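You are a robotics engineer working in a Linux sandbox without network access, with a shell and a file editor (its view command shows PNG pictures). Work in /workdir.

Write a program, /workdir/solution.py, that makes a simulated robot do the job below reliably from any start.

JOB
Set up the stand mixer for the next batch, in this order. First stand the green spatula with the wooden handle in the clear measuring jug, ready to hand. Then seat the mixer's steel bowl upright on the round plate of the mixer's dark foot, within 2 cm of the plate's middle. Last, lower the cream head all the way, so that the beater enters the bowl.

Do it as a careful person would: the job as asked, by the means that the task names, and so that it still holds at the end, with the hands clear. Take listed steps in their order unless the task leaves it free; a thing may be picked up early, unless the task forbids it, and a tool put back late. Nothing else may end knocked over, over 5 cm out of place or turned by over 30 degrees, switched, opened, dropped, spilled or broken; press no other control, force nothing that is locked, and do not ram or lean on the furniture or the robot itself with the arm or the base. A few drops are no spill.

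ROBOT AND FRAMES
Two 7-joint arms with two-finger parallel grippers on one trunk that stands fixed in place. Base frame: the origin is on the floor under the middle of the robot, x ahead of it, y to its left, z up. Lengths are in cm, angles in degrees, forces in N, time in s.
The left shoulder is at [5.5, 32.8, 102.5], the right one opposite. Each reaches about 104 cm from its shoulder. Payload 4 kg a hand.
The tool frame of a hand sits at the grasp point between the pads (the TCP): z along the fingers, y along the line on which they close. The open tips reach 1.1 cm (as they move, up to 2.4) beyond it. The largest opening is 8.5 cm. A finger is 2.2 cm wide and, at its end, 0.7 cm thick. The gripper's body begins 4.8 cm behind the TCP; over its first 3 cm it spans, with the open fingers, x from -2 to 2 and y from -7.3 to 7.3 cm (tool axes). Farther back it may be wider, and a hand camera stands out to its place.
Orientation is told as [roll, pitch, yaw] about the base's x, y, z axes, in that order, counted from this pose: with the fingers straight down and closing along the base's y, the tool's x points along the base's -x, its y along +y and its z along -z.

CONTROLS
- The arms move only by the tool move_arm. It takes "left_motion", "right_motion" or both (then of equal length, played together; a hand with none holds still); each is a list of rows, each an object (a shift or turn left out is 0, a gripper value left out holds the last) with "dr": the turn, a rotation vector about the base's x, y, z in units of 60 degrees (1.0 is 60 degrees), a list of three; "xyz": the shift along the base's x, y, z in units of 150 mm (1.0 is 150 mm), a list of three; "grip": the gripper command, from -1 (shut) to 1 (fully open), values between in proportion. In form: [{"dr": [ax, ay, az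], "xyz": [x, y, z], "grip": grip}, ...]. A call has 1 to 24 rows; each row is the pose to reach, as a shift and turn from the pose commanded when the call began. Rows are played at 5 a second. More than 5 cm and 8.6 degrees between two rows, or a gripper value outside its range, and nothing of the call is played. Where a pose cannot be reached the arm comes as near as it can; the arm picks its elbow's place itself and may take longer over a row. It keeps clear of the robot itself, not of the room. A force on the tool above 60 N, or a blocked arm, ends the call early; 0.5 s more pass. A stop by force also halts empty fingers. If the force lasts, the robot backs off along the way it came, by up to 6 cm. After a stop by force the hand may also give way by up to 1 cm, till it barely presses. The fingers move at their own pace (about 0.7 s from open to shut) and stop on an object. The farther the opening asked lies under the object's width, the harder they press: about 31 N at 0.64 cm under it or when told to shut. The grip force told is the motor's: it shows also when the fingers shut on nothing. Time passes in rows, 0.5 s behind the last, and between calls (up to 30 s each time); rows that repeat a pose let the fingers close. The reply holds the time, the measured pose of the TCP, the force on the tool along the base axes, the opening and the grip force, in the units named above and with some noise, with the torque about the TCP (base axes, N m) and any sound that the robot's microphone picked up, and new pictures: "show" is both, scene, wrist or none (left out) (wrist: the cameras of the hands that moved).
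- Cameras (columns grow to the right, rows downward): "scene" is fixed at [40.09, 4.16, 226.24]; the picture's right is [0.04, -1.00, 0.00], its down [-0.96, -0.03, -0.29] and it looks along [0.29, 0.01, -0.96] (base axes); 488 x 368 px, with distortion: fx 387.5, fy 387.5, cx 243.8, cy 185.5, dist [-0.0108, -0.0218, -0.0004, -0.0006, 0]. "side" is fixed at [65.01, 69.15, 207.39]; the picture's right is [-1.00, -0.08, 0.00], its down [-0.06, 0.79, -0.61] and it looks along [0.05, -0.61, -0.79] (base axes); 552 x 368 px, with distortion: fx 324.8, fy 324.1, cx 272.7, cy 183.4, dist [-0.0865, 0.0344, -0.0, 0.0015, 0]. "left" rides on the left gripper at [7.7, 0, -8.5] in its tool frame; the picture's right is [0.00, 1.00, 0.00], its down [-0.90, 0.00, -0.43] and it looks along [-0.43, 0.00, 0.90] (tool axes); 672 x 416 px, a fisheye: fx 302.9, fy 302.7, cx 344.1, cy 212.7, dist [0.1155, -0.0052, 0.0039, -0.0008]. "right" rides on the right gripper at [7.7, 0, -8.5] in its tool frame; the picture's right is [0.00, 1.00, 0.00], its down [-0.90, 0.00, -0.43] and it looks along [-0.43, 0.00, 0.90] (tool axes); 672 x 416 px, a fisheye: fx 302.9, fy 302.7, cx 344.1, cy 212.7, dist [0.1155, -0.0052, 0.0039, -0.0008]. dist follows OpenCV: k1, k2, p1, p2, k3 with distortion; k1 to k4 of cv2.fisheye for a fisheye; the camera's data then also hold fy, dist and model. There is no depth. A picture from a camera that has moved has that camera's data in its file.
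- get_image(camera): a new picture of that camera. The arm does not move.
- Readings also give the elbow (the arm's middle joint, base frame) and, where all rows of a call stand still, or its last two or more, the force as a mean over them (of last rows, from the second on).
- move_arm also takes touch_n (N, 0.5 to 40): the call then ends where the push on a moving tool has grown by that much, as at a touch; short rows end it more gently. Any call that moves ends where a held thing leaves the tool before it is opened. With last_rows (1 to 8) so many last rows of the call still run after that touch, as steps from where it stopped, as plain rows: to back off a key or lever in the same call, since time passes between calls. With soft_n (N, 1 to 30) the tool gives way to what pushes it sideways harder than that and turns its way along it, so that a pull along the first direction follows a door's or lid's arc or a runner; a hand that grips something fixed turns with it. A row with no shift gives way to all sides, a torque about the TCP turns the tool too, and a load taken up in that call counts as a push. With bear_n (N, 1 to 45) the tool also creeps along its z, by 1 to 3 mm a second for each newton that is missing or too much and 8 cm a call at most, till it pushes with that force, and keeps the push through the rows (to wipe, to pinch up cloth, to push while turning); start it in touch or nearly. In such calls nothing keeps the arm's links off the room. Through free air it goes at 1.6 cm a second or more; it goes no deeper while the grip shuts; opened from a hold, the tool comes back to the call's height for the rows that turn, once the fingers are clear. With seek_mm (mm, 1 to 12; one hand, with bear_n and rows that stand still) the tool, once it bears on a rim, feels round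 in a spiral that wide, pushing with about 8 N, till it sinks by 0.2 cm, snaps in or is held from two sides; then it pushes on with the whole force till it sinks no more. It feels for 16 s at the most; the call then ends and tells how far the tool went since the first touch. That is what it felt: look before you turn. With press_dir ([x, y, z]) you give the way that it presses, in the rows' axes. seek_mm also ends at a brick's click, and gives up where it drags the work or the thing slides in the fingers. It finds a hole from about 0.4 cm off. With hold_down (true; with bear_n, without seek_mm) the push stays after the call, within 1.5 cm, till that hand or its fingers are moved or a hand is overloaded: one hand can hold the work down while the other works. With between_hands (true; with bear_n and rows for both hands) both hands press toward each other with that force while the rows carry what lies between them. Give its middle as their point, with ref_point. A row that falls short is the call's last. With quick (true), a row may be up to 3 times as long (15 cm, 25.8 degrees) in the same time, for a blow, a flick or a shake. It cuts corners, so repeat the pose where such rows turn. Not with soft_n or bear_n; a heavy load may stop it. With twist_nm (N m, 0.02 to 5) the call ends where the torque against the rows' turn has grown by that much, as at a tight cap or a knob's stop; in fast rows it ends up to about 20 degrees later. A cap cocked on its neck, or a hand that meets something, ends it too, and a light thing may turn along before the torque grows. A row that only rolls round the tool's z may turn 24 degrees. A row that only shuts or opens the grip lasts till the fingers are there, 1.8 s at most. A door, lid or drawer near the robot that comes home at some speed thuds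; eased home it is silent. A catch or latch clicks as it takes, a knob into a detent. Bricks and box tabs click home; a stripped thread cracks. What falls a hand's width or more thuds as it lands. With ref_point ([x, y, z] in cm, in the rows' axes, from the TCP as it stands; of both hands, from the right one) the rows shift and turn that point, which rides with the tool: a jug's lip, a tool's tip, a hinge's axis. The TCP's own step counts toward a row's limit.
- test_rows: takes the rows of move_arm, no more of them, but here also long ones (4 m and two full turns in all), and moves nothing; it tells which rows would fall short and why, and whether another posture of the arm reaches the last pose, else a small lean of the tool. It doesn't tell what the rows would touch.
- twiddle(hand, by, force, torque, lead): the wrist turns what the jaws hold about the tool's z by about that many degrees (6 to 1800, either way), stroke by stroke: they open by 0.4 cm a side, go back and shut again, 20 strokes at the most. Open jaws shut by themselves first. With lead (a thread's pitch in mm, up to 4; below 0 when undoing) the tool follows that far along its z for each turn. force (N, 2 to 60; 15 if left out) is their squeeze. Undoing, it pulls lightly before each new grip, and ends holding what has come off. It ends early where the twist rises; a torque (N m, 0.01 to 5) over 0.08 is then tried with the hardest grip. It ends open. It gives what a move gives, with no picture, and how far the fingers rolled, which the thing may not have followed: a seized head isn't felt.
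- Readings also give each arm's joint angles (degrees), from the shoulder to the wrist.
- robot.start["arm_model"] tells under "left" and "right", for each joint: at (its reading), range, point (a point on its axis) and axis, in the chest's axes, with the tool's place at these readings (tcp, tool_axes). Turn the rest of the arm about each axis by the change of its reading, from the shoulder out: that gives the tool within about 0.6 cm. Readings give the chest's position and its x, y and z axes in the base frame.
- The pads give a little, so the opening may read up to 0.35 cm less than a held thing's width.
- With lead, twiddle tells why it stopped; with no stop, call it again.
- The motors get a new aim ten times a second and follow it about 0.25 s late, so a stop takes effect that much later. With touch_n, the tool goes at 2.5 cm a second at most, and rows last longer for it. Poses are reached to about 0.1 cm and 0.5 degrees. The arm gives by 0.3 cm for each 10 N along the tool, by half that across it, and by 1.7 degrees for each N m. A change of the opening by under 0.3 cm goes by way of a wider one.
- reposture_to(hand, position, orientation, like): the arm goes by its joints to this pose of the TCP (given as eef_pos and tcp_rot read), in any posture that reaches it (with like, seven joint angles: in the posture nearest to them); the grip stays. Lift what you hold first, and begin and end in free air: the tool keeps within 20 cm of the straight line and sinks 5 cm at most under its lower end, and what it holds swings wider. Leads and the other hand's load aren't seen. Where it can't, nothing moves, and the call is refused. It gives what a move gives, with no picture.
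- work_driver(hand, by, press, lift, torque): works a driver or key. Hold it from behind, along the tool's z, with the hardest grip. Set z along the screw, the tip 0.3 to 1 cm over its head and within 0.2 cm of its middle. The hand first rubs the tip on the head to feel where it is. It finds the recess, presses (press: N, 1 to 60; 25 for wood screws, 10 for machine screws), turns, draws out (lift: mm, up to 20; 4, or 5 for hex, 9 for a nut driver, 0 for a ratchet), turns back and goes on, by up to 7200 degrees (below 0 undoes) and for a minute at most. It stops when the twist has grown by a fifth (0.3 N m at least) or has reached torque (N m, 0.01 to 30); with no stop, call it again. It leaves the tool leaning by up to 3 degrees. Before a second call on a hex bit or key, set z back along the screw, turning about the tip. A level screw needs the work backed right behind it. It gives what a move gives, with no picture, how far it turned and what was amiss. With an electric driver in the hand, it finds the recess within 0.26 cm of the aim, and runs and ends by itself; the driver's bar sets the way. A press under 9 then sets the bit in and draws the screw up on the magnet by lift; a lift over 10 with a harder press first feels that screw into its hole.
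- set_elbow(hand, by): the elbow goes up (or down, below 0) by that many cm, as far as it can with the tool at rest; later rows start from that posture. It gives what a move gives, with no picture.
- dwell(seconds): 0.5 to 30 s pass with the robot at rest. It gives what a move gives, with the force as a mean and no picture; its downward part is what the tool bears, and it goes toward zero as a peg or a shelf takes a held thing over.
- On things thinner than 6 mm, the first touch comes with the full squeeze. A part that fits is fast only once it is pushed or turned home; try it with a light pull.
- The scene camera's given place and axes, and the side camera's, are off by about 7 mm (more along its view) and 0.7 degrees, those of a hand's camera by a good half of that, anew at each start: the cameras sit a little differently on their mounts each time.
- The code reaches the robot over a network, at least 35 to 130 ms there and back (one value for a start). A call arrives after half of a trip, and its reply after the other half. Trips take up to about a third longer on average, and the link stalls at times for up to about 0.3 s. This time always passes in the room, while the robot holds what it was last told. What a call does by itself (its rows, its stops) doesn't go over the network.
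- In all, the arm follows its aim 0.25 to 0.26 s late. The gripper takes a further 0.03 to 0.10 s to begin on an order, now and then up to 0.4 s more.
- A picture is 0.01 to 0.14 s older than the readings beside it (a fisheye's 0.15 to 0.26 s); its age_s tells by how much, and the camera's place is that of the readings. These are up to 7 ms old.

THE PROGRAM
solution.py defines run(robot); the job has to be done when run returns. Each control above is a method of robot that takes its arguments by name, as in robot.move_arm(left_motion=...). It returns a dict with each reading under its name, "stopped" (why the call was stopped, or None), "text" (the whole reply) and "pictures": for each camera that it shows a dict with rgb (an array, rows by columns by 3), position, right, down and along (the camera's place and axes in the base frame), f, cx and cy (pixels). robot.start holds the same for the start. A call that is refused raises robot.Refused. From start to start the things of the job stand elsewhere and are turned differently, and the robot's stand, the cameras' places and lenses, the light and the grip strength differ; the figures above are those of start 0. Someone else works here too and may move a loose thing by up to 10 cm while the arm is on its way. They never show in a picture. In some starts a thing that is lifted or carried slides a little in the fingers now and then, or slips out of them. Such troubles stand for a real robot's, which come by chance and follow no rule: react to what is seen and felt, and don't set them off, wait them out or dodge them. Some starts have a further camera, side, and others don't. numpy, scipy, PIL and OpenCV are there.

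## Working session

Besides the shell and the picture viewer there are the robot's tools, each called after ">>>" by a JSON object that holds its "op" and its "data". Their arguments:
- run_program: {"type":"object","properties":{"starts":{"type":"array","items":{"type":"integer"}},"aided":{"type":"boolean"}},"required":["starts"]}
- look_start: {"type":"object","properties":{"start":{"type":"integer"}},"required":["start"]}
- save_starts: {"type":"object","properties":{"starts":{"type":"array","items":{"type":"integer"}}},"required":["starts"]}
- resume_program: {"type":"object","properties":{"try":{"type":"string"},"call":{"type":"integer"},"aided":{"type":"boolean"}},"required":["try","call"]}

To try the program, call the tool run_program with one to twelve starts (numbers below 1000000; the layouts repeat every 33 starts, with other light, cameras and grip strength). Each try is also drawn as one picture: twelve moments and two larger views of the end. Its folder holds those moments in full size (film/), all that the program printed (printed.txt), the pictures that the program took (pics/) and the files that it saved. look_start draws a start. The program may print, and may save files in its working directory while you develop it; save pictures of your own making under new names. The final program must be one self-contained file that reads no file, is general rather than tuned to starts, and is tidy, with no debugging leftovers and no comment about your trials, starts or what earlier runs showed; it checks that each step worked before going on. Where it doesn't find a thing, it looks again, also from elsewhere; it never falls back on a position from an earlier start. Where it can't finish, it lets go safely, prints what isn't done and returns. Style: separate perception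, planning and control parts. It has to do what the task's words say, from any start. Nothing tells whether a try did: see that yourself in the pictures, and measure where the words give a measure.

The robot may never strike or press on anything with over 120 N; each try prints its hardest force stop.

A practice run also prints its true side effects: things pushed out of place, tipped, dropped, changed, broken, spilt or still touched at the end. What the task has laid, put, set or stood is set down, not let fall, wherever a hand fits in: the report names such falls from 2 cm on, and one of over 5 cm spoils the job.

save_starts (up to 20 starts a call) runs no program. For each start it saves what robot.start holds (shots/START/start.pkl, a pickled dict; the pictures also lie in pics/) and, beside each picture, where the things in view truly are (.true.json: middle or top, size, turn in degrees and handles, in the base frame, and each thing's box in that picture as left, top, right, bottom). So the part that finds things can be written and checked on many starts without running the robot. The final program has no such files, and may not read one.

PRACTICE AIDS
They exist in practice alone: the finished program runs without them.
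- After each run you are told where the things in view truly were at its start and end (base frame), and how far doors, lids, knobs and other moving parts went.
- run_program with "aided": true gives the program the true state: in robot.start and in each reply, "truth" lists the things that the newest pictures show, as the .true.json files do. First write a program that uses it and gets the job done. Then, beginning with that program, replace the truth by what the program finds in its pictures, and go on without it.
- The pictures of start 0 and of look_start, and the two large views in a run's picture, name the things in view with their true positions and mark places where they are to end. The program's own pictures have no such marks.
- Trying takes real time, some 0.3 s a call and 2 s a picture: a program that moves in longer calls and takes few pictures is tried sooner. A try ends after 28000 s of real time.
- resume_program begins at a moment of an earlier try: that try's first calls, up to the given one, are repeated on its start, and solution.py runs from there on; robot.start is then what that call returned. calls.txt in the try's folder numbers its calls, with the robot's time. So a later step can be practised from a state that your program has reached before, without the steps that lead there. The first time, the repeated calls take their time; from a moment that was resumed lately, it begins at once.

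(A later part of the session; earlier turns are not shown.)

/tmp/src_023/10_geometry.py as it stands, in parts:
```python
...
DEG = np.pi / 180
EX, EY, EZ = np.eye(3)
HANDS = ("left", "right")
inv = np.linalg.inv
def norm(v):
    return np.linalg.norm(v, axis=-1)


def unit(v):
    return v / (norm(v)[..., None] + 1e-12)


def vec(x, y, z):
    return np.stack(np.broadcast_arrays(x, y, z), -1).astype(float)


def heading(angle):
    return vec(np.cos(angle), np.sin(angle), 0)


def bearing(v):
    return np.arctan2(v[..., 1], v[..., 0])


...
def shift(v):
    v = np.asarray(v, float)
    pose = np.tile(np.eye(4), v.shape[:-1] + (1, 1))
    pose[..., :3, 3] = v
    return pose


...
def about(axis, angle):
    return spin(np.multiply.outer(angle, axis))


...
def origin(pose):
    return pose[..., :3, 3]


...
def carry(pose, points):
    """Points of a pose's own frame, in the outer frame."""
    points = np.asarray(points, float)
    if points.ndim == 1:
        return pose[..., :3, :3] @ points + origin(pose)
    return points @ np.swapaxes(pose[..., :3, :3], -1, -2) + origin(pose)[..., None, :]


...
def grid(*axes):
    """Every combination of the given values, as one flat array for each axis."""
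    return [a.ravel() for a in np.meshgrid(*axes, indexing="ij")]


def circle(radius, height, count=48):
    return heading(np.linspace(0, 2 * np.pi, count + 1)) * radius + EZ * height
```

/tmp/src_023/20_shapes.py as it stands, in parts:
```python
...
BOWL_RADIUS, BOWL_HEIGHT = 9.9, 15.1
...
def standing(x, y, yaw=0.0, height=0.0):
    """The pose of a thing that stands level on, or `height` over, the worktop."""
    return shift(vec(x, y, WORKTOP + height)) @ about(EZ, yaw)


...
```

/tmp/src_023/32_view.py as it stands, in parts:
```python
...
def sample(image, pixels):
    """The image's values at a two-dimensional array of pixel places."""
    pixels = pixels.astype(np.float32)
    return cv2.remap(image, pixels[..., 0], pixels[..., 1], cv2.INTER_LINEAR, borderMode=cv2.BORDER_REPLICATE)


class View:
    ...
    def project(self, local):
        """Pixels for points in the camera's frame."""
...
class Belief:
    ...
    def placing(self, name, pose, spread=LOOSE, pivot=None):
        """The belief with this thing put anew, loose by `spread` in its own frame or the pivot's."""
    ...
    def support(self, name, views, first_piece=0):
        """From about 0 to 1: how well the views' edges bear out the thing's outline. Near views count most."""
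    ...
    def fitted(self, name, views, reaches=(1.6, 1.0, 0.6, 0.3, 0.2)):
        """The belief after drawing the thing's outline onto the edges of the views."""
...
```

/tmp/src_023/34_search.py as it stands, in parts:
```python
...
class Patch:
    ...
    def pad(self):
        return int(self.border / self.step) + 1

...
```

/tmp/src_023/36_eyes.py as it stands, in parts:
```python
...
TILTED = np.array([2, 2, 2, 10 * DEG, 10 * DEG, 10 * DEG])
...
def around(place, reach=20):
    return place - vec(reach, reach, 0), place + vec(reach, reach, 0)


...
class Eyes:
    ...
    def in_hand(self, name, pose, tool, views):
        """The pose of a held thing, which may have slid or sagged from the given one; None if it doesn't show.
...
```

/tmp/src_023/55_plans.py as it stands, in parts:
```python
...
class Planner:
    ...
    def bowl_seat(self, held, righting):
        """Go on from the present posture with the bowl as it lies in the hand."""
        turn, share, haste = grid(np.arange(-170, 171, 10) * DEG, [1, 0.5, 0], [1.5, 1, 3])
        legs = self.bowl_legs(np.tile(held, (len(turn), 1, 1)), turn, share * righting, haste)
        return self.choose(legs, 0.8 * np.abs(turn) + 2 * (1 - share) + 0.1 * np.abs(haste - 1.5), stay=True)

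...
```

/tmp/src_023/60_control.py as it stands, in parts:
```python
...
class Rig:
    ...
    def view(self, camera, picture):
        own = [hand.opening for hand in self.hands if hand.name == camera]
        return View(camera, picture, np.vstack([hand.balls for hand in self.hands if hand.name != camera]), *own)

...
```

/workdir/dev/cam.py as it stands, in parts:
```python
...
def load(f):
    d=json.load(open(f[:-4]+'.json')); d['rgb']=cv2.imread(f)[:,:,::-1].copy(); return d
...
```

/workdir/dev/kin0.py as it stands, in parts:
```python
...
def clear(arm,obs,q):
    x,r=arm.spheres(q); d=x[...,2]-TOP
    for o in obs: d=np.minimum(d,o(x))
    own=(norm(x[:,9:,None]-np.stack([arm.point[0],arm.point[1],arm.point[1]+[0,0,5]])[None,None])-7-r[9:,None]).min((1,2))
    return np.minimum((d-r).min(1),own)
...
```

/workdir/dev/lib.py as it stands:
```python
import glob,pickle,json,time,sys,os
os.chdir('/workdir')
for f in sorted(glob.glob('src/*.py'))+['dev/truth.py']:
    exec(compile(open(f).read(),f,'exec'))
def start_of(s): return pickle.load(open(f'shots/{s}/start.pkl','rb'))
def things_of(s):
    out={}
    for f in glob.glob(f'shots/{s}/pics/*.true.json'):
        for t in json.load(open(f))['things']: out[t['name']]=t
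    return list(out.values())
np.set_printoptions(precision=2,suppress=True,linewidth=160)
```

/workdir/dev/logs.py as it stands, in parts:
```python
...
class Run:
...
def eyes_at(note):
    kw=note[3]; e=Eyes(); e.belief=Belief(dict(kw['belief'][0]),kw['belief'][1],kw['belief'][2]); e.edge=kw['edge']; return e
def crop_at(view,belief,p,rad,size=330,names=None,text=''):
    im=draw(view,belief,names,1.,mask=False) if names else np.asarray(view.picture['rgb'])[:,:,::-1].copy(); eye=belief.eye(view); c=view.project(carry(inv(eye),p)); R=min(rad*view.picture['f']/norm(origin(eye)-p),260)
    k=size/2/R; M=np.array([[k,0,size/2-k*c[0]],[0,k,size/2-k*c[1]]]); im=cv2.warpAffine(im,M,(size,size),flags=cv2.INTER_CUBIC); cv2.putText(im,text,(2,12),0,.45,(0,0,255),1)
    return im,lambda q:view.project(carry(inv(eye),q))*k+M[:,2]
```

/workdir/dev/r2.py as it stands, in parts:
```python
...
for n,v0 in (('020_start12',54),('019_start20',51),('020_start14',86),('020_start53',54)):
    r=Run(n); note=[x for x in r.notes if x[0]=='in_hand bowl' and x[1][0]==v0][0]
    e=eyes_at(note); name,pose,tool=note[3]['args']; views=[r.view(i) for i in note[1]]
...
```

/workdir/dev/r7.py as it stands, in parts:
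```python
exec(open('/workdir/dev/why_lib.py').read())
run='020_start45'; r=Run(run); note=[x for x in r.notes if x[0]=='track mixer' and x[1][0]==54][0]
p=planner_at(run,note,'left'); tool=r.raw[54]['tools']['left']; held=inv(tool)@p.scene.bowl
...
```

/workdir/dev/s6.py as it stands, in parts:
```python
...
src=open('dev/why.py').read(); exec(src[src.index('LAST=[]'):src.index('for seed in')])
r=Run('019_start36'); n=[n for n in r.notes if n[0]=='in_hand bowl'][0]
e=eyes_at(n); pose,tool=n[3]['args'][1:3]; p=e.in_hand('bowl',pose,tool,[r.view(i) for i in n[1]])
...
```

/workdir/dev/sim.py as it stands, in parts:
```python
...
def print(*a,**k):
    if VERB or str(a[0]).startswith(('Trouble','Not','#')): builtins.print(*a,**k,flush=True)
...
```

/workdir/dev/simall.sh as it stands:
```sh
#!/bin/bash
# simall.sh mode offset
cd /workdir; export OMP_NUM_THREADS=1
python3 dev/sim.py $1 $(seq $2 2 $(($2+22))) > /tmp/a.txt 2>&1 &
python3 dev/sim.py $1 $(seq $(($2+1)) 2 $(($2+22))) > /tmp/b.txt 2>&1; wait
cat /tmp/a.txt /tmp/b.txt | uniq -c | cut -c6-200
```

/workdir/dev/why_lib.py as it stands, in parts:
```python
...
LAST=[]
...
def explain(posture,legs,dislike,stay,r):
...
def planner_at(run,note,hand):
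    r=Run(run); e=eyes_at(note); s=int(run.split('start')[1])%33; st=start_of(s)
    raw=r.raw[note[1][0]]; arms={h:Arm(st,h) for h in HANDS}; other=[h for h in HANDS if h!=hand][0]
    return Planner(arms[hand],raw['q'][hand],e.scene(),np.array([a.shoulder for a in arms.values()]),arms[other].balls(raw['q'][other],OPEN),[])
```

```bash
cd /workdir; cat dev/sim.py; cat dev/logs.py; cat dev/truth.py
```

```text
"""Kinematic stand-in: planning only. usage: sim.py mode first last [variants]"""
exec(open('/workdir/dev/lib.py').read())
import copy, builtins
VERB=int(os.environ.get('V',0))
def print(*a,**k):
    if VERB or str(a[0]).startswith(('Trouble','Not','#')): builtins.print(*a,**k,flush=True)
class W: pass
def clear_of(sc,name,pose):
    sh=np.array([[5.5,32.8,102],[5.5,-32.8,102]])
    s2=replace(sc,**{name:None},edge=None)
    balls=placed(pose,{'spatula':SPATULA_BALLS,'bowl':BOWL_BALLS,'jug':np.array([(0,0,z,5.8) for z in (5,10)]+[(9,0,8,1.5)])}[name])
    g=min((d(balls[:,:3])-balls[:,3]).min() for n,d in obstacles(s2,sh) if n not in('worktop','unseen','jug handle'))
    x=carry(inv(sc.edge),origin(pose))[0]
    return g>0 and {'spatula':1,'bowl':6,'jug':6}[name]<x<52
class SimHand(Hand):
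    def __init__(s,robot,name,readings): Hand0.__init__(s,robot,name,readings); s.q=np.radians(robot.start[name+'_joint angles']); s.op=8.5
    tool=property(lambda s:s.arm.forward(s.q[None])[0][0]); posture=property(lambda s:s.q); opening=property(lambda s:s.op)
    def grip(s,o):
        s.op=o
        if o==0:
            if norm(carry(head_pose(W.sc.mixer,W.sc.head_angle),BAR)-origin(s.tool))<1.6: s.op=1.1
            for n,w in(('spatula',1.8),('bowl',.7)):
                l=carry(inv(getattr(W.sc,n)),origin(s.tool))
                if (n=='spatula' and abs(l[1])<2 and abs(l[2])<4 and abs(l[0])<13) or (n=='bowl' and abs(norm(l[:2])-9.8)<1.5 and l[2]<15):
                    W.hold=(s,n,inv(s.tool)@getattr(W.sc,n)); s.op=w
                    if n=='bowl':
                        ax=unit(np.cross(EZ,origin(W.sc.bowl)-origin(s.tool))); g=origin(s.tool); W.sag=inv(s.tool)@shift(g)@about(ax,W.rng.uniform(2,12)*DEG)@shift(-g)@s.tool
        elif W.hold and W.hold[0] is s:
            n=W.hold[1]; W.hold=None; p=getattr(W.sc,n)
            if n=='bowl': W.sc.bowl=standing(*origin(p)[:2],yaw_of(p),PLATE_TOP if off_centre(p,W.sc.mixer)<6 else 0)
            elif abs(p[2,0])<.5: W.sc.spatula=standing(*origin(p)[:2],yaw_of(p),.65)
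    def moved(s):
        W.steps+=1
        if W.hold and W.hold[0] is s:
            _,n,h=W.hold
            if n=='bowl' and W.sag is not None: W.hold=(s,n,W.sag@h); W.sag=None; h=W.hold[2]
            setattr(W.sc,n,s.tool@h)
            if n=='bowl' and getattr(W,'hang',0) and origin(s.tool@h)[2]>95.5 and W.rng.random()<.15:
                W.hang=0; W.hold=(s,n,inv(s.tool)@slipped(s.tool@h,s.tool,-EZ*3.4,-EX*30)); W.sc.bowl=s.tool@W.hold[2]; print('# HANG at %.0f'%off_centre(W.sc.bowl,W.sc.mixer),end=' '); return
            if n==W.slip and W.rng.random()<(.06 if n=='spatula' else .03):
                p=s.tool@h
                for k in range(200):
                    new=standing(*(origin(p)[:2]+W.rng.normal(size=2)*(3+k/10)),yaw_of(p)+W.rng.normal()*.5,.65 if n=='spatula' else 0)
                    if clear_of(W.sc,n,new): break
                print('  SLIP',n,origin(p),origin(new),yaw_of(new)/DEG); setattr(W.sc,n,new); W.hold=None; s.op=0; W.slip=None; raise Trouble('slipped')
        n=W.mover
        if n and norm(origin(s.tool)-origin(getattr(W.sc,n))-EZ*(0 if n=='spatula' else 15))<(25 if n=='jug' else 17):
            for k in range(50):
                new=shift(heading(W.rng.uniform(0,7))*W.rng.uniform(6,10))@getattr(W.sc,n)@about(EZ,W.rng.normal()*.2)
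                if clear_of(W.sc,n,new): print('  MOVE',n,origin(new)); setattr(W.sc,n,new); break
            W.mover=None
    def feel(s,poses,touch,pace=1):
        for a,b in zip([s.tool]+poses,poses):
            m,r=difference(a,b); n=int(max(norm(m)/(.5 if m[2]<-.9*norm(m) else 2),norm(r)/.1))+1
            for k in range(1,n+1):
                s.q,ok=s.arm.solve(s.q[None],between(a,b,k/n)[None],4); s.q=s.q[0]; s.moved()
                if W.hold and W.hold[0] is s and W.hold[1]=='bowl' and touch==12: W.hold=(s,'bowl',inv(s.tool)@W.job.hold.home@shift(EZ))
                if W.hold and W.hold[0] is s and m[2]<-.9*norm(m):
                    p=getattr(W.sc,W.hold[1])
                    low=min(carry(p,SPATULA_TIP)[2]-.4,origin(p)[2]-.6) if W.hold[1]=='spatula' else origin(p)[2]-(PLATE_TOP if off_centre(p,W.sc.mixer)<6 else 0)
                    if low<WORKTOP: return True
                if s.op==1.1:
                    l=carry(inv(W.sc.mixer),carry(s.tool,EZ*1.))-HINGE; W.sc.head_angle=max(0,np.arctan2(l[2],-l[0])-np.arctan2(BAR[2],-BAR[0]))
                    if W.sc.head_angle==0: return True
        return False
    def hop(s,q,splits=2):
        q0=s.q; W.hops+=1
        for t in (.33,.66,1): s.q=q0+(q-q0)*t; s.moved()
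Hand0=Hand; Hand=SimHand
Rig.look=lambda s,*a,**k:[1]; Rig.first_views=lambda s:[1]
class Eyes:
    def __init__(s): s.s=Scene()
    def scene(s): return s.s
    def focus(s,v): return origin(W.sc.mixer)+EZ*10
    def track(s,n,v,place=None):
        setattr(s.s,n,shift(W.rng.normal(size=3)*[.05,.05,0])@getattr(W.sc,n)); return True
    find=track
    def spot_jug(s,v,p): return s.track('jug',v)
    def stays(s,n,v): return apart(origin(getattr(s.s,n)),origin(getattr(W.sc,n)))<2
    def map_room(s,v): s.s.edge=W.sc.edge; s.s.bag=W.sc.bag
    def jug_places(s,v): return [origin(W.sc.jug)]
    def put(s,n,p): setattr(s.s,n,p)
    def see_bowl_handle(s,v): pass
    def in_hand(s,n,p,t,v): return getattr(W.sc,n)
    def see_head(s,v): s.s.head_angle=W.sc.head_angle
class R: pass
def room(s):
    import re
    f=glob.glob(f'runs/*_start{s}/detail.txt')+glob.glob(f'runs/*_start{s}/printed.txt')
    for g in f:
        m=re.search(r'edge \[([^\]]*)\] (\S+) bag \(array\(\[([^\]]*)\]',open(g).read())
        if m: e=[float(x) for x in m[1].split()]; b=[float(x) for x in m[3].split(',')]; y=float(m[2])*DEG; return standing(*e[:2],y),standing(*b[:2],y)
    return standing(50,0),standing(92,-56)
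_go=Worker.go
def go(self,hand,planning,reserved=None):
    try: return _go(self,hand,planning,reserved)
    except Trouble:
        import traceback; p=planning(self.planner(hand,reserved))
        print('#   go failed',hand.name,[f.name for f in traceback.extract_stack()[-4:-1]],'plan',p and round(p.cost,1),end=' '); raise
Worker.go=go
_br=Planner.bowl_return
def br(self,hold):
    p=_br(self,hold); W.job=R(); W.job.hold=hold
    print('# return',p and round(p.cost,1),p and 'sweep %.0f'%apart(origin(p.poses['over']),origin(p.poses['low'])),end=' '); return p
Planner.bowl_return=br
_pu=Worker.pick_up
def pu(self,hand,name,planning):
    _pu(self,hand,name,planning)
    if name=='bowl': print('# %s tilt %.0f'%(hand.name,np.arccos(-inv(self.hold.held)[2,2])/DEG),end=' ')
Worker.pick_up=pu
ATTEMPTS=6
if __name__=='__main__':
  mode=sys.argv[1]
  for seed in map(int,sys.argv[2:]):
    s=seed%100; robot=R(); robot.start=start_of(s); W.sc=truth_scene(things_of(s)); W.sc.edge,W.sc.bag=room(s)
    W.rng=np.random.default_rng(seed); W.hold=None; W.steps=W.hops=0; W.sag=None
    W.slip=W.rng.choice(['spatula','spatula','bowl']) if 's' in mode else None; W.mover=W.rng.choice(['spatula','jug','bowl']) if 'm' in mode else None
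    W.hang='h' in mode; t=time.time(); print('# seed',seed,W.slip,W.mover,end=' '); run(robot); print('#  hops',W.hops,'%.0fs'%(time.time()-t))
exec(open('/workdir/dev/lib.py').read()); exec(open('/workdir/dev/vis.py').read())
class Run:
    def __init__(s,name):
        s.name=name; s.raw,s.notes=pickle.load(open(f'data/{name}.pkl','rb')); s.cache={}
    def view(s,i):
        if i not in s.cache:
            r=s.raw[i]; p=dict(r['picture']); p['rgb']=cv2.imdecode(np.frombuffer(p['png'],np.uint8),1)
            if len(s.cache)>14: s.cache.pop(next(iter(s.cache)))
            s.cache[i]=View(r['camera'],p,r['balls'],*r['own']); s.cache[i].number=i
        return s.cache[i]
    def img(s,i): return cv2.imdecode(np.frombuffer(s.raw[i]['picture']['png'],np.uint8),1)[:,:,::-1].copy()
def all_runs(pat='*'): return sorted(os.path.basename(f)[:-4] for f in glob.glob(f'data/{pat}.pkl'))
def eyes_at(note):
    kw=note[3]; e=Eyes(); e.belief=Belief(dict(kw['belief'][0]),kw['belief'][1],kw['belief'][2]); e.edge=kw['edge']; return e
def crop_at(view,belief,p,rad,size=330,names=None,text=''):
    im=draw(view,belief,names,1.,mask=False) if names else np.asarray(view.picture['rgb'])[:,:,::-1].copy(); eye=belief.eye(view); c=view.project(carry(inv(eye),p)); R=min(rad*view.picture['f']/norm(origin(eye)-p),260)
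    k=size/2/R; M=np.array([[k,0,size/2-k*c[0]],[0,k,size/2-k*c[1]]]); im=cv2.warpAffine(im,M,(size,size),flags=cv2.INTER_CUBIC); cv2.putText(im,text,(2,12),0,.45,(0,0,255),1)
    return im,lambda q:view.project(carry(inv(eye),q))*k+M[:,2]
def truth_scene(things, start=None):
    t={x['name']:x for x in things}; s=Scene()
    h=t.get('stand mixer head')
    if h:
        ax=np.array(h['axis']); m=t.get('stand mixer')
        yaw=np.arctan2(ax[1],ax[0])-np.pi/2
        d=np.array(h['pivot'])-h['handles'][0]
        if abs(h['now']-50)<2 and m: yaw=(yaw+wrapped(np.radians(m['yaw']+90)-yaw)*.5)
        p=np.array(h['pivot'])-heading(yaw)*HINGE[0]; s.mixer=standing(p[0],p[1],yaw); s.head_angle=h['now']*DEG
    b=t.get('mixer bowl')
    if b: s.bowl=standing(*b['centre'][:2],b['yaw']*DEG,b['centre'][2]-97.5)@shift(-EX*1.85)
    j=t.get('jug')
    if j: s.jug=standing(*j['top'][:2]); s.jug=s.jug@about(EZ,j['yaw']*DEG)
    p=t.get('silicone spatula')
    if p:
        s.spatula=standing(*p['centre'][:2],p['yaw']*DEG,.65)
        if p['centre'][2]>90.9:
            x=unit(np.array(p['centre'])-p['handles'][0]); y=unit(np.cross(EZ,x)); s.spatula=frame(np.array(p['centre']),np.cross(x,y),x)
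    return s
```

```bash
cd /workdir; dev/simall.sh x 0
```

```text
 1 # seed 0 None None # left tilt 30 #  hops 56 17s
 1 # seed 2 None None # left tilt 30 #  hops 67 15s
 1 # seed 4 None None # left tilt 30 #  hops 49 13s
 1 # seed 6 None None # left tilt 30 #  hops 54 11s
 1 # seed 8 None None # left tilt 30 #  hops 61 15s
 1 # seed 10 None None # right tilt 30 #  hops 53 16s
 1 # seed 12 None None # left tilt 37 #  hops 63 15s
 1 # seed 14 None None # left tilt 37 #  hops 56 14s
 1 # seed 16 None None # left tilt 30 #  hops 54 11s
 1 # seed 18 None None # left tilt 30 #  hops 79 13s
 1 # seed 20 None None # left tilt 30 #  hops 52 9s
 1 # seed 22 None None #   go failed left ['lower_spatula', 'watch_jug', 'peer'] plan 11.2 Trouble: the left arm can't get to where it is needed.
 1 #   go failed left ['lower_spatula', 'watch_jug', 'peer'] plan 13.0 Trouble: the left arm can't get to where it is needed.
 1 # left tilt 30 #  hops 57 28s
 1 # seed 1 None None # left tilt 30 #  hops 49 18s
 1 # seed 3 None None # left tilt 30 #  hops 50 12s
 1 # seed 5 None None # left tilt 30 #  hops 56 9s
 1 # seed 7 None None # left tilt 30 #  hops 58 11s
 1 # seed 9 None None # left tilt 30 #  hops 65 17s
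 1 # seed 11 None None # left tilt 30 #  hops 73 18s
 1 # seed 13 None None # left tilt 30 #  hops 57 14s
 1 # seed 15 None None # left tilt 30 #  hops 58 15s
 1 # seed 17 None None # left tilt 30 #  hops 52 12s
 1 # seed 19 None None # left tilt 30 #  hops 54 11s
 1 # seed 21 None None # left tilt 30 #  hops 55 11s
```

```bash
cd /workdir; cat > dev/w1.py <<'E'
exec(open('/workdir/dev/why_lib.py').read())
for run,vn,hand in (('020_start45',54,'left'),('019_start36',50,'left'),('023_start34',56,'left')):
    r=Run(run); i=[k for k,n in enumerate(r.notes) if n[0]=='in_hand bowl' and n[1][0]==vn][0]
    note=r.notes[i]; e=eyes_at(note); views=[r.view(j) for j in note[1]]
    name,pose,tool=note[3]['args']; p=e.in_hand(name,pose,tool,views)
    hand=min(HANDS,key=lambda h:norm(origin(r.raw[vn]['tools'][h])-origin(tool)))
    P=planner_at(run,note,hand); P.scene=replace(P.scene,bowl=p); LAST.clear()
    plan=P.bowl_seat(inv(tool)@p,1); print(run,hand,'tilt of fingers',np.arccos(-(inv(p)@tool)[2,2])/DEG,plan and plan.cost)
    for x in LAST: explain(*x)
E
OMP_NUM_THREADS=1 python3 dev/w1.py
```

```text
020_start45 left tilt of fingers 35.70002383855137 3.1950162429714197
    left ['over', 'seated', 'clear'] stay n 315 reach 3 plan 3.2 free 3 best [(153, 1.5, ('beater', 'hand', 18)), (154, 1.5, ('beater', 'hand', 18)), (155, 1.5, ('beater', 'hand', 18))]
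019_start36 left tilt of fingers 28.690461882079024 5.333247122693985
    left ['over', 'seated', 'clear'] stay n 315 reach 75 plan 5.3 free 0 best [(120, -0.2, ('beater', 'hand', 18)), (121, -0.2, ('beater', 'hand', 18)), (122, -0.2, ('beater', 'hand', 18))]
023_start34 left tilt of fingers 47.891541057845586 3.2899941638715733
    left ['over', 'seated', 'clear'] stay n 315 reach 99 plan 3.3 free 30 best [(155, 2.0, ('column', 'load', 1)), (153, 2.0, ('column', 'load', 1)), (154, 2.0, ('column', 'load', 1))]
```

```bash
cd /workdir; for k in "find bowl" "track bowl" "in_hand bowl" "find mixer" "track mixer" "find spatula" "track spatula" "in_hand spatula" "spot_jug jug" "track jug" "stays jug" "find bag"; do echo -n "$k: "; cat runs/01[4-9]*/detail.txt runs/020*/detail.txt | grep "^  $k" | grep -v False | grep -o " s0\.[0-9]*" | tr -d ' s' | sort -n | awk '{a[NR]=$1} END{print NR, "min",a[1],a[2],a[3],a[4],a[5],"p5",a[int(NR*.05)+1],"med",a[int(NR/2)]}'; done; cat runs/01[4-9]*/detail.txt runs/020*/detail.txt | grep False | grep -v "find bowl" | sed 's/  */ /g' | cut -c1-130 | head -40
```

```text
find bowl: 102 min 0.42 0.44 0.46 0.47 0.47 p5 0.47 med 0.52
track bowl: 237 min 0.38 0.40 0.40 0.40 0.41 p5 0.44 med 0.55
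in_hand bowl: 128 min 0.17 0.25 0.46 0.46 0.46 p5 0.48 med 0.56
find mixer: 158 min 0.46 0.47 0.48 0.48 0.49 p5 0.50 med 0.56
track mixer: 163 min 0.39 0.40 0.40 0.40 0.41 p5 0.42 med 0.49
find spatula: 89 min 0.32 0.42 0.42 0.44 0.45 p5 0.45 med 0.58
track spatula: 149 min 0.50 0.51 0.52 0.52 0.53 p5 0.54 med 0.62
in_hand spatula: 114 min 0.41 0.42 0.43 0.43 0.44 p5 0.44 med 0.56
spot_jug jug: 32 min 0.26 0.27 0.28 0.29 0.29 p5 0.27 med 0.34
track jug: 123 min 0.15 0.15 0.15 0.15 0.15 p5 0.15 med 0.23
stays jug: 101 min 0.11 0.12 0.14 0.14 0.14 p5 0.15 med 0.22
find bag: 32 min 0.43 0.47 0.49 0.50 0.50 p5 0.47 med 0.55
 track jug v30+3 False s0.11 0.4s [ 88.01 -31.86 89.97] yaw 0 tilt 0 err [ 0.01 0.44 -0.03] 0.0deg
 head False [-0.37 0.04 -2. ]
 spot_jug jug v7+3 False s0.00 0.1s 
 track jug v30+3 False s0.13 0.3s [ 94.19 -28.06 90.02] yaw -5 tilt 0 err [-0.11 0.14 0.02] 0.0deg
 track spatula v18+1 False s0.00 0.1s [49.19 -3.74 90.71] yaw 77 tilt 0 err [-4.51 4.06 0.06] 1.4deg <<<<<<
```

View /workdir/runs/023_start40/film.png

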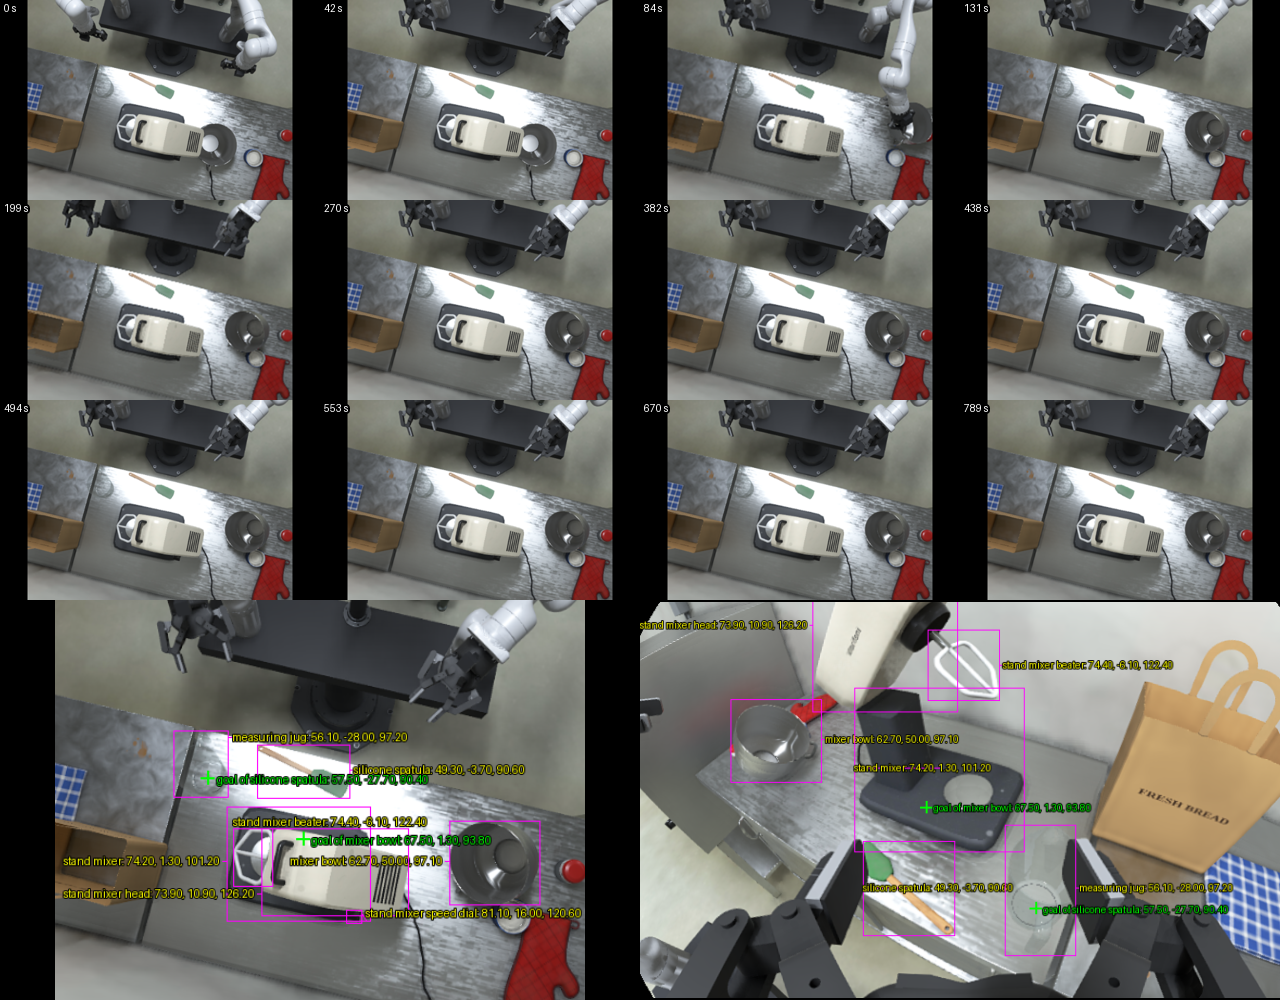

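```bash
cd /workdir; cat dev/lib.py dev/vis.py; cat > dev/t1.py <<'E'
exec(open('/workdir/dev/logs.py').read())
BELLY=8.6
def tipped_votes(belief, name, views, low, high, count):
    x, y, way, tilt = grid(np.arange(low[0], high[0], 2), np.arange(low[1], high[1], 2), np.arange(0, 360, 15) * DEG,
                           np.radians(TILTS))
    poses = standing(x, y, way, BELLY) @ about(EY, tilt) @ shift(-EZ * BELLY)
    rims, score = carry(poses, circle(BOWL_RADIUS, BOWL_HEIGHT, 24)), 0
    for view in views:
        eye = belief.eye(view)
        pixels = view.project((rims - origin(eye)) @ eye[:3, :3])
        along, pixels = unit(np.gradient(pixels, axis=1)), pixels
        scale = view.picture["f"] / norm(origin(eye) - (low + high) / 2)
        dx, dy = (ndimage.gaussian_filter(view.light, 0.8, order) for order in ((0, 1), (1, 0)))
        energy = dx * dx + dy * dy
        grain = np.stack([dx * dx - dy * dy, 2 * dx * dy], -1) * (view.free / (energy + 0.02 ** 2))[..., None]
        grain = cv2.GaussianBlur(grain, (0, 0), BL * scale) * scale
        turn = np.stack([along[..., 1] ** 2 - along[..., 0] ** 2, -2 * along[..., 0] * along[..., 1]], -1)
        here = np.concatenate([(sample(grain, p) * t).sum(-1).mean(1) for p, t in zip(np.array_split(pixels, 8), np.array_split(turn, 8))])
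        score = score + here
    votes = []
    for _ in range(count):
        best = score.argmax()
        votes.append((poses[best], score[best]))
        score[norm(carry(poses, EZ * BOWL_HEIGHT) - carry(poses[best], EZ * BOWL_HEIGHT)) < 4] = -9
    return votes
TILTS=[35,55,75]; BL=0.7
if __name__=='__main__':
  ims=[]
  for run in ('023_start40','023_start78','023_start43','020_start12'):
    r=Run(run); k=max(i for i,n in enumerate(r.notes) if n[0]=='in_hand bowl')
    note=[n for n in r.notes[k:] if n[0]=='find bowl'][0]; e=eyes_at(note); views=[r.view(j) for j in note[1]]
    c=origin(e.belief.poses['bowl']); t=time.time()
    votes=tipped_votes(e.belief,'bowl',views,*around(c,30),8); print(run,c,note[2]['mixer bowl']['centre'],'%.1fs'%(time.time()-t)); best=(0,)
    for p,v in votes:
        f=e.belief.placing('bowl',p,TILTED).fitted('bowl',views); s=f.support('bowl',views); q=f.poses['bowl']
        print('  %.2f s%.2f'%(v,s),carry(p,EZ*BELLY),carry(q,EZ*BELLY),'tilt %.0f %.0f way %.0f'%(np.arccos(p[2,2])/DEG,np.arccos(q[2,2])/DEG,bearing(q[:3,2])/DEG))
        if s>best[0]: best=s,f
    ims.append(np.hstack([crop_at(v,best[1],carry(best[1].poses['bowl'],EZ*8),18,300,['bowl'])[0] for v in views]))
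  cv2.imwrite('dev/t.png',np.vstack([np.pad(i,((0,0),(0,1200-i.shape[1]),(0,0))) for i in ims]))
E
OMP_NUM_THREADS=1 python3 dev/t1.py
```

```text
import glob,pickle,json,time,sys,os
os.chdir('/workdir')
for f in sorted(glob.glob('src/*.py'))+['dev/truth.py']:
    exec(compile(open(f).read(),f,'exec'))
def start_of(s): return pickle.load(open(f'shots/{s}/start.pkl','rb'))
def things_of(s):
    out={}
    for f in glob.glob(f'shots/{s}/pics/*.true.json'):
        for t in json.load(open(f))['things']: out[t['name']]=t
    return list(out.values())
np.set_printoptions(precision=2,suppress=True,linewidth=160)
sys.path.insert(0,'dev')
from cam import load as loadpic, grid as tiles
def start_views(s,cams=('scene','side')):
    st=start_of(s); arms={h:Arm(st,h) for h in HANDS}
    balls={h:arms[h].balls(np.radians(st[h+'_joint angles']),OPEN) for h in HANDS}
    return st,[View(c,st['pictures'][c],np.vstack([b for h,b in balls.items() if h!=c]),OPEN if c in HANDS else None) for c in cams]
def draw(view,belief,names=None,scale=1.,text='',mask=True):
    im=np.asarray(view.picture['rgb'])[:,:,::-1].copy()
    im=cv2.resize(im,None,fx=scale,fy=scale,interpolation=cv2.INTER_CUBIC)
    if mask:
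        cs,_=cv2.findContours(cv2.resize((view.free<.5).astype(np.uint8),im.shape[1::-1],interpolation=0),cv2.RETR_LIST,cv2.CHAIN_APPROX_SIMPLE); cv2.drawContours(im,cs,-1,(255,128,0),1)
    for n in names or [k for k in belief.poses if k in MODELS]:
        eye=belief.eye(view); p,_,part=outline(view,eye,belief.poses[n],MODELS[n],belief.blockers(n))
        if not len(p): continue
        px=(view.project(carry(inv(eye)@belief.poses[n],p))+.5)*scale-.5
        for x,y in px.clip(-99,9999): cv2.circle(im,(int(round(x)),int(round(y))),1 if scale>1.3 else 0,{'jug':(255,0,255),'bowl':(0,255,255)}.get(n,(0,0,255)),-1)
    cv2.putText(im,text,(4,16),0,.5,(0,0,255),2)
    return im
023_start40 [68.2 47.4 90. ] [62.7, 50.0, 97.1] 1.4s
  3.75 s0.23 [82.2 25.4 98.6] [82.51 24.46 97.33] tilt 75 74 way 133
  3.67 s0.13 [72.2 39.4 98.6] [72.85 40.12 97.43] tilt 75 69 way -57
  3.39 s0.52 [62.2 49.4 98.6] [61.58 50.27 99.29] tilt 35 44 way -65
  3.28 s0.11 [76.2 41.4 98.6] [76.09 41.86 97.24] tilt 75 71 way -59
  3.26 s0.09 [90.2 73.4 98.6] [89.38 73.39 99.47] tilt 55 56 way -11
  3.23 s0.11 [92.2 17.4 98.6] [ 91.14  16.88 100.25] tilt 55 55 way 5
  3.18 s0.19 [86.2 27.4 98.6] [85.97 26.9  97.59] tilt 75 72 way 131
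  3.06 s0.14 [90.2 47.4 98.6] [90.55 47.49 98.58] tilt 75 77 way -78
023_start78 [78.65 45.71 90.  ] [79.7, 34.7, 97.1] 1.3s
  3.76 s0.14 [106.65  43.71  98.6 ] [105.67  42.33  99.63] tilt 75 76 way 7
  3.49 s0.03 [106.65  49.71  98.6 ] [106.09  49.62  97.89] tilt 75 72 way 1
  3.31 s0.13 [90.65 29.71 98.6 ] [90.68 30.36 97.43] tilt 35 32 way -0
  3.30 s0.10 [106.65  15.71  98.6 ] [103.73  13.2  100.47] tilt 75 64 way -1
  3.01 s0.01 [92.65 43.71 98.6 ] [92.7  43.15 98.49] tilt 35 31 way -1
  2.88 s0.06 [106.65  53.71  98.6 ] [105.11  55.39  98.53] tilt 75 72 way -5
  2.83 s0.20 [80.65 35.71 98.6 ] [81.38 35.22 97.96] tilt 55 51 way -133
  2.74 s0.11 [106.65  23.71  98.6 ] [106.06  24.1  100.21] tilt 75 77 way -3
023_start43 [ 63.28 -18.83  90.  ] [70.0, -13.2, 97.3] 1.1s
  4.68 s0.22 [ 51.28 -48.83  98.6 ] [ 50.9  -49.69  97.2 ] tilt 75 74 way -53
  4.15 s0.14 [ 59.28 -42.83  98.6 ] [ 60.27 -43.18  97.06] tilt 75 75 way -54
  3.54 s0.16 [ 63.28 -40.83  98.6 ] [ 61.34 -41.67  99.37] tilt 75 76 way -56
  3.51 s0.13 [ 83.28 -44.83  98.6 ] [ 83.56 -44.93  98.82] tilt 35 34 way 27
  3.45 s0.15 [ 85.28 -46.83  98.6 ] [ 85.65 -46.45  97.98] tilt 75 74 way 48
  3.44 s0.11 [ 47.28 -34.83  98.6 ] [ 48.7  -34.97  97.57] tilt 35 33 way -55
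  3.33 s0.15 [ 55.28 -46.83  98.6 ] [ 55.91 -46.42  97.84] tilt 75 76 way -55
  3.24 s0.08 [ 87.28 -46.83  98.6 ] [ 87.09 -46.11  98.38] tilt 35 34 way 34
020_start12 [62.66 32.25 96.85] [61.5, 26.3, 97.1] 1.2s
  4.94 s0.06 [56.66  6.25 98.6 ] [57.62  8.17 97.45] tilt 55 53 way -2
  4.89 s0.06 [58.66  2.25 98.6 ] [59.84  2.43 96.65] tilt 55 55 way 0
  4.66 s0.16 [62.66  2.25 98.6 ] [62.96  1.75 98.95] tilt 75 80 way -5
  4.25 s0.10 [62.66  6.25 98.6 ] [63.52  7.54 95.68] tilt 75 77 way -5
  3.73 s0.10 [64.66 12.25 98.6 ] [64.   11.87 98.73] tilt 75 78 way -8
  3.62 s0.17 [90.66 28.25 98.6 ] [90.22 28.08 97.79] tilt 35 33 way -2
  3.55 s0.30 [90.66 12.25 98.6 ] [91.05 12.73 97.1 ] tilt 35 32 way 1
  3.54 s0.04 [58.66 10.25 98.6 ] [59.53 11.02 97.84] tilt 55 55 way -6
```

```bash
cd /workdir; cat > dev/t2.py <<'E'
__name__='x'; exec(open('/workdir/dev/t1.py').read())
ims=[]; CASES=[]
for run in ('023_start40','023_start78','023_start43','020_start12'):
    r=Run(run); k=max(i for i,n in enumerate(r.notes) if n[0]=='in_hand bowl')
    note=[n for n in r.notes[k:] if n[0]=='find bowl'][0]; e=eyes_at(note); views=[r.view(j) for j in note[1]]
    c=np.array(note[2]['mixer bowl']['centre']); print({k:v for k,v in note[2]['mixer bowl'].items() if k!='box'})
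    res=[]
    for way in range(0,360,20):
      for tilt in (45,70):
        p=standing(c[0],c[1],way*DEG,BELLY)@about(EY,tilt*DEG)@shift(-EZ*BELLY)
        f=e.belief.placing('bowl',p,TILTED).fitted('bowl',views,(2.5,2.5,1.6,1.6,1,.6,.3,.2)); res.append((f.support('bowl',views),f))
    res.sort(key=lambda x:-x[0])
    for s,f in res[:3]:
        q=f.poses['bowl']; print(run,'  s%.2f'%s,carry(q,EZ*BELLY),'tilt %.0f way %.0f'%(np.arccos(q[2,2])/DEG,bearing(q[:3,2])/DEG))
    best=res[0]; CASES.append((run,best[1].poses['bowl']))
    ims.append(np.hstack([crop_at(v,best[1],carry(best[1].poses['bowl'],EZ*8),18,300,['bowl'])[0] for v in views]))
pickle.dump(CASES,open('dev/tipped.pkl','wb'))
cv2.imwrite('dev/t.png',np.vstack([np.pad(i,((0,0),(0,1200-i.shape[1]),(0,0))) for i in ims]))
E
OMP_NUM_THREADS=1 python3 dev/t2.py
```

```text
{'name': 'mixer bowl', 'centre': [62.7, 50.0, 97.1], 'size': [23.7, 20.0, 15.0], 'yaw': -28.0, 'tilt': 43, 'foot_top_z': [81.3, 113.0], 'handles': [[71.2, 44.3, 92.2]]}
023_start40   s0.52 [61.63 50.27 99.28] tilt 44 way -65
023_start40   s0.52 [61.6  50.29 99.26] tilt 44 way -65
023_start40   s0.52 [61.62 50.3  99.25] tilt 44 way -65
{'name': 'mixer bowl', 'centre': [79.7, 34.7, 97.1], 'size': [23.7, 20.0, 15.0], 'yaw': -10.0, 'tilt': 43, 'foot_top_z': [81.3, 113.0], 'handles': [[89.7, 31.9, 92.2]]}
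023_start78   s0.42 [78.78 34.3  99.11] tilt 44 way -46
023_start78   s0.42 [78.81 34.31 99.11] tilt 44 way -46
023_start78   s0.42 [78.79 34.33 99.13] tilt 44 way -46
{'name': 'mixer bowl', 'centre': [70.0, -13.2, 97.3], 'size': [23.7, 20.0, 15.0], 'yaw': -53.0, 'tilt': 38, 'foot_top_z': [83.7, 110.9], 'handles': [[76.1, -21.6, 92.4]]}
023_start43   s0.43 [ 69.31 -12.52  99.42] tilt 38 way -59
023_start43   s0.43 [ 69.32 -12.51  99.4 ] tilt 38 way -59
023_start43   s0.43 [ 69.32 -12.5   99.41] tilt 38 way -59
{'name': 'mixer bowl', 'centre': [61.5, 26.3, 97.1], 'size': [23.7, 20.0, 15.0], 'yaw': -8.0, 'tilt': 43, 'foot_top_z': [81.3, 113.0], 'handles': [[71.8, 25.8, 92.2]]}
020_start12   s0.35 [60.67 26.96 99.25] tilt 44 way 27
020_start12   s0.34 [60.67 26.95 99.26] tilt 44 way 28
020_start12   s0.34 [60.63 26.93 99.24] tilt 44 way 27
```

View /workdir/dev/t.png

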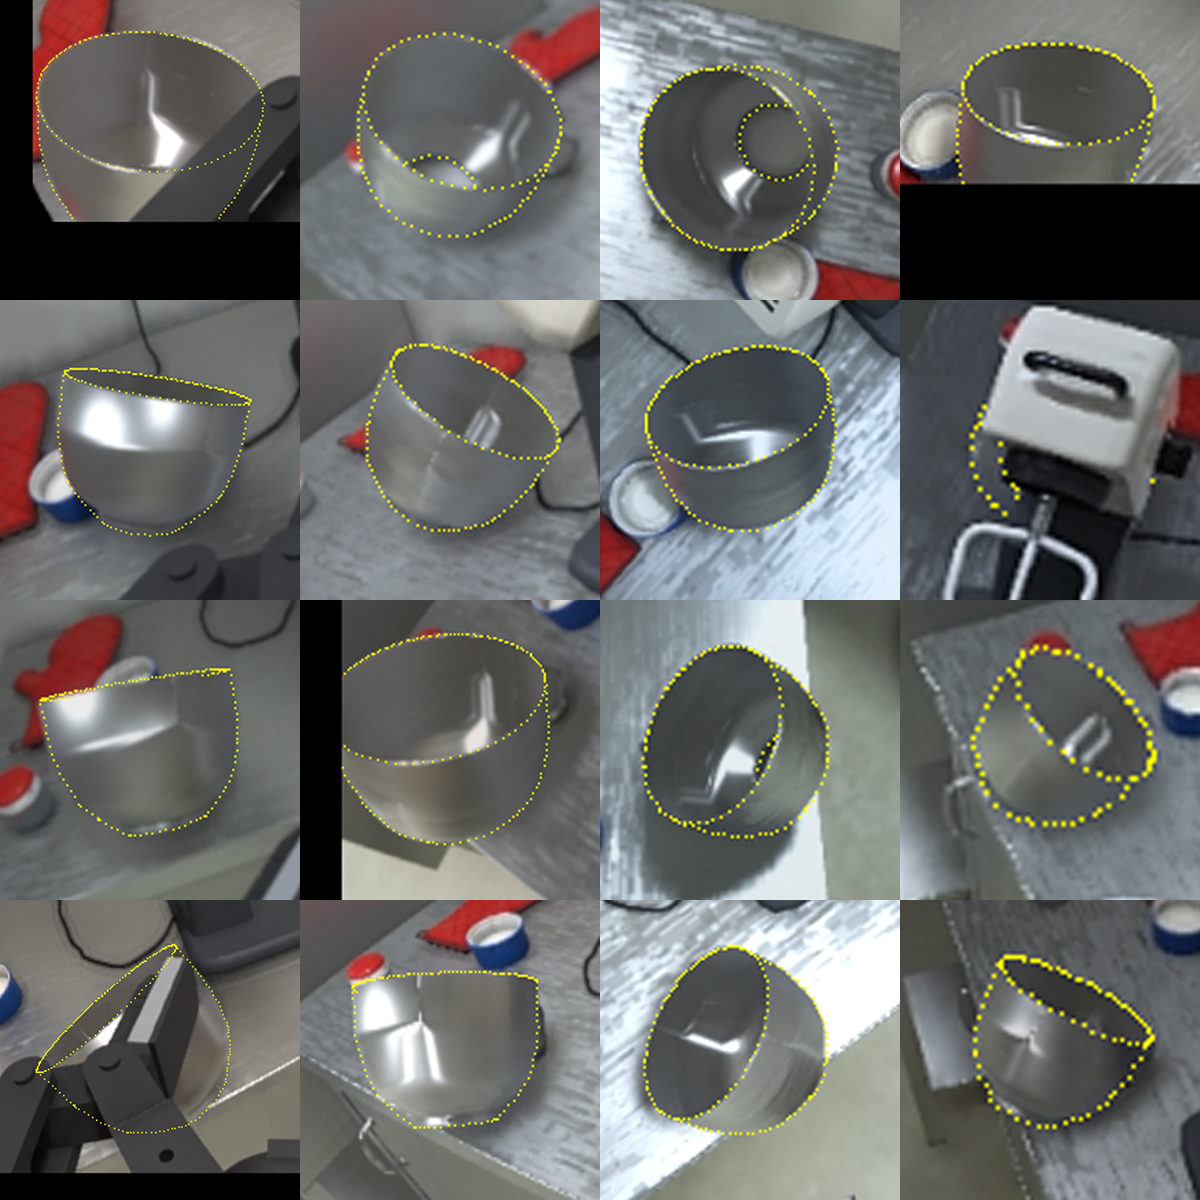

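```bash
cd /workdir; cat > dev/t3.py <<'E'
exec(open('/workdir/dev/logs.py').read())
BELLY=8.6
def crossings(image, reach, slope=0.7):
    dx, dy, dxx, dxy, dyy = (ndimage.gaussian_filter(image, 1.0, order)
                             for order in ((1, 0), (0, 1), (2, 0), (1, 1), (0, 2)))
    energy = slope * (dx * dx + dy * dy) + dxx * dxx + dyy * dyy
    floor = 0.5 * cv2.GaussianBlur(energy, (0, 0), reach) + 0.006 ** 2
    powers = np.array([slope * (c * dx + s * dy) ** 2 + (c * c * dxx + 2 * c * s * dxy + s * s * dyy) ** 2
                       for c, s, _ in heading(np.arange(12) * 15 * DEG)])
    return powers / (powers + floor)
def leaning_votes(belief, views, low, high, count):
    x, y, way = grid(np.arange(low[0], high[0], ST), np.arange(low[1], high[1], ST), np.arange(0, 360, DW) * DEG)
    poses = standing(x, y, way, 9.25) @ about(EY, 42*DEG) @ shift(-EZ * BELLY)
    rims, score = carry(poses, circle(BOWL_RADIUS, BOWL_HEIGHT, NP)), 0
    for view in views:
        eye = belief.eye(view)
        pixels = view.project((rims - origin(eye)) @ eye[:3, :3])
        scale = view.picture["f"] / norm(origin(eye) - (low + high) / 2)
        lines = crossings(view.light, 1.5 * scale) * view.free
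        lines = ndimage.maximum_filter(lines - np.roll(lines, 6, 0), (1,)+(int(MF * scale) | 1,)*2)
        lines -= ndimage.uniform_filter(lines,(1,)+(int(8*scale),)*2)
        along = np.gradient(pixels, axis=1)
        sector = np.round(-bearing(along) / (15 * DEG)).astype(int) % 12
        column, row = np.moveaxis(np.round(pixels).clip(0, np.array(view.light.shape[::-1]) - 1).astype(int), -1, 0)
        here=(lines[sector, row, column]*view.free[row,column]).mean(1)
        score = score + (np.maximum(here,0)**2 if SQ else here)
    votes = []; mid=carry(poses, EZ * BOWL_HEIGHT)
    for _ in range(count):
        best = score.argmax()
        votes.append((poses[best], score[best]))
        score[norm(mid - mid[best]) < 4] = -9
    return votes
T=dict(pickle.load(open('dev/tipped.pkl','rb'))); D=[]
for run in T:
    r=Run(run); k=max(i for i,n in enumerate(r.notes) if n[0]=='in_hand bowl')
    notes=[n for n in r.notes[k:] if n[0]=='find bowl']
    for note in notes[0:1]+notes[3:4]:
        e=eyes_at(note); views=[r.view(j) for j in note[1]]
        D.append((run,e,views)); D.append((run,e,[v for v in views if v.camera!='side']))
for ST,DW,NP,MF,SQ in ((1.5,15,32,1.5,0),(1.5,15,32,1.5,1),(1,10,32,1,0),(1,10,32,1,1),(1.5,10,32,1,0)):
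    out=[]; t=time.time()
    for run,e,views in D:
        c=carry(T[run],EZ*BELLY)+vec(7.3,-5.6,0)
        votes=leaning_votes(e.belief,views,*around(c,25),12)
        good=[i for i,(p,v) in enumerate(votes) if norm(carry(p,EZ*15)-carry(T[run],EZ*15))<3 and p[:3,2]@T[run][:3,2]>.93]
        out.append((good[0],round(float(votes[good[0]][1]/votes[0 if good[0] else 1][1]),2)) if good else None)
    print(ST,DW,NP,MF,SQ,'%.1fs'%((time.time()-t)/len(D)),*out)
E
OMP_NUM_THREADS=1 python3 dev/t3.py
```

```text
1.5 15 32 1.5 0 0.9s (0, 2.54) (0, 1.64) (0, 2.58) (0, 1.6) (0, 1.27) (0, 1.72) (0, 1.36) (0, 1.93) (0, 1.12) (0, 1.21) (0, 1.26) (0, 1.69) (0, 1.41) (0, 1.12) (0, 1.52) (0, 1.25)
1.5 15 32 1.5 1 0.9s (0, 4.44) (0, 2.68) (0, 4.13) (0, 2.57) (0, 1.45) (0, 2.69) (0, 1.64) (0, 3.38) (5, 0.68) (4, 0.63) (1, 1.0) (0, 1.15) (0, 1.94) (0, 1.31) (0, 1.96) (0, 1.32)
1 10 32 1 0 2.4s (0, 2.44) (0, 1.6) (0, 2.31) (0, 1.67) (0, 1.51) (0, 1.82) (0, 1.63) (0, 1.95) (0, 1.17) (0, 1.45) (0, 1.54) (0, 1.68) (0, 1.33) (0, 1.06) (0, 1.4) (0, 1.16)
1 10 32 1 1 2.4s (0, 4.09) (0, 2.32) (0, 3.7) (0, 2.48) (0, 2.66) (0, 2.77) (0, 2.86) (0, 3.15) (6, 0.76) (1, 0.99) (0, 1.19) (0, 1.26) (0, 1.93) (0, 1.42) (0, 1.97) (0, 1.41)
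1.5 10 32 1 0 1.2s (0, 2.25) (0, 1.74) (0, 2.1) (0, 1.62) (0, 1.19) (0, 1.57) (0, 1.33) (0, 1.54) (0, 1.03) (0, 1.32) (0, 1.32) (0, 1.53) (0, 1.19) (1, 0.93) (0, 1.33) (0, 1.02)
```

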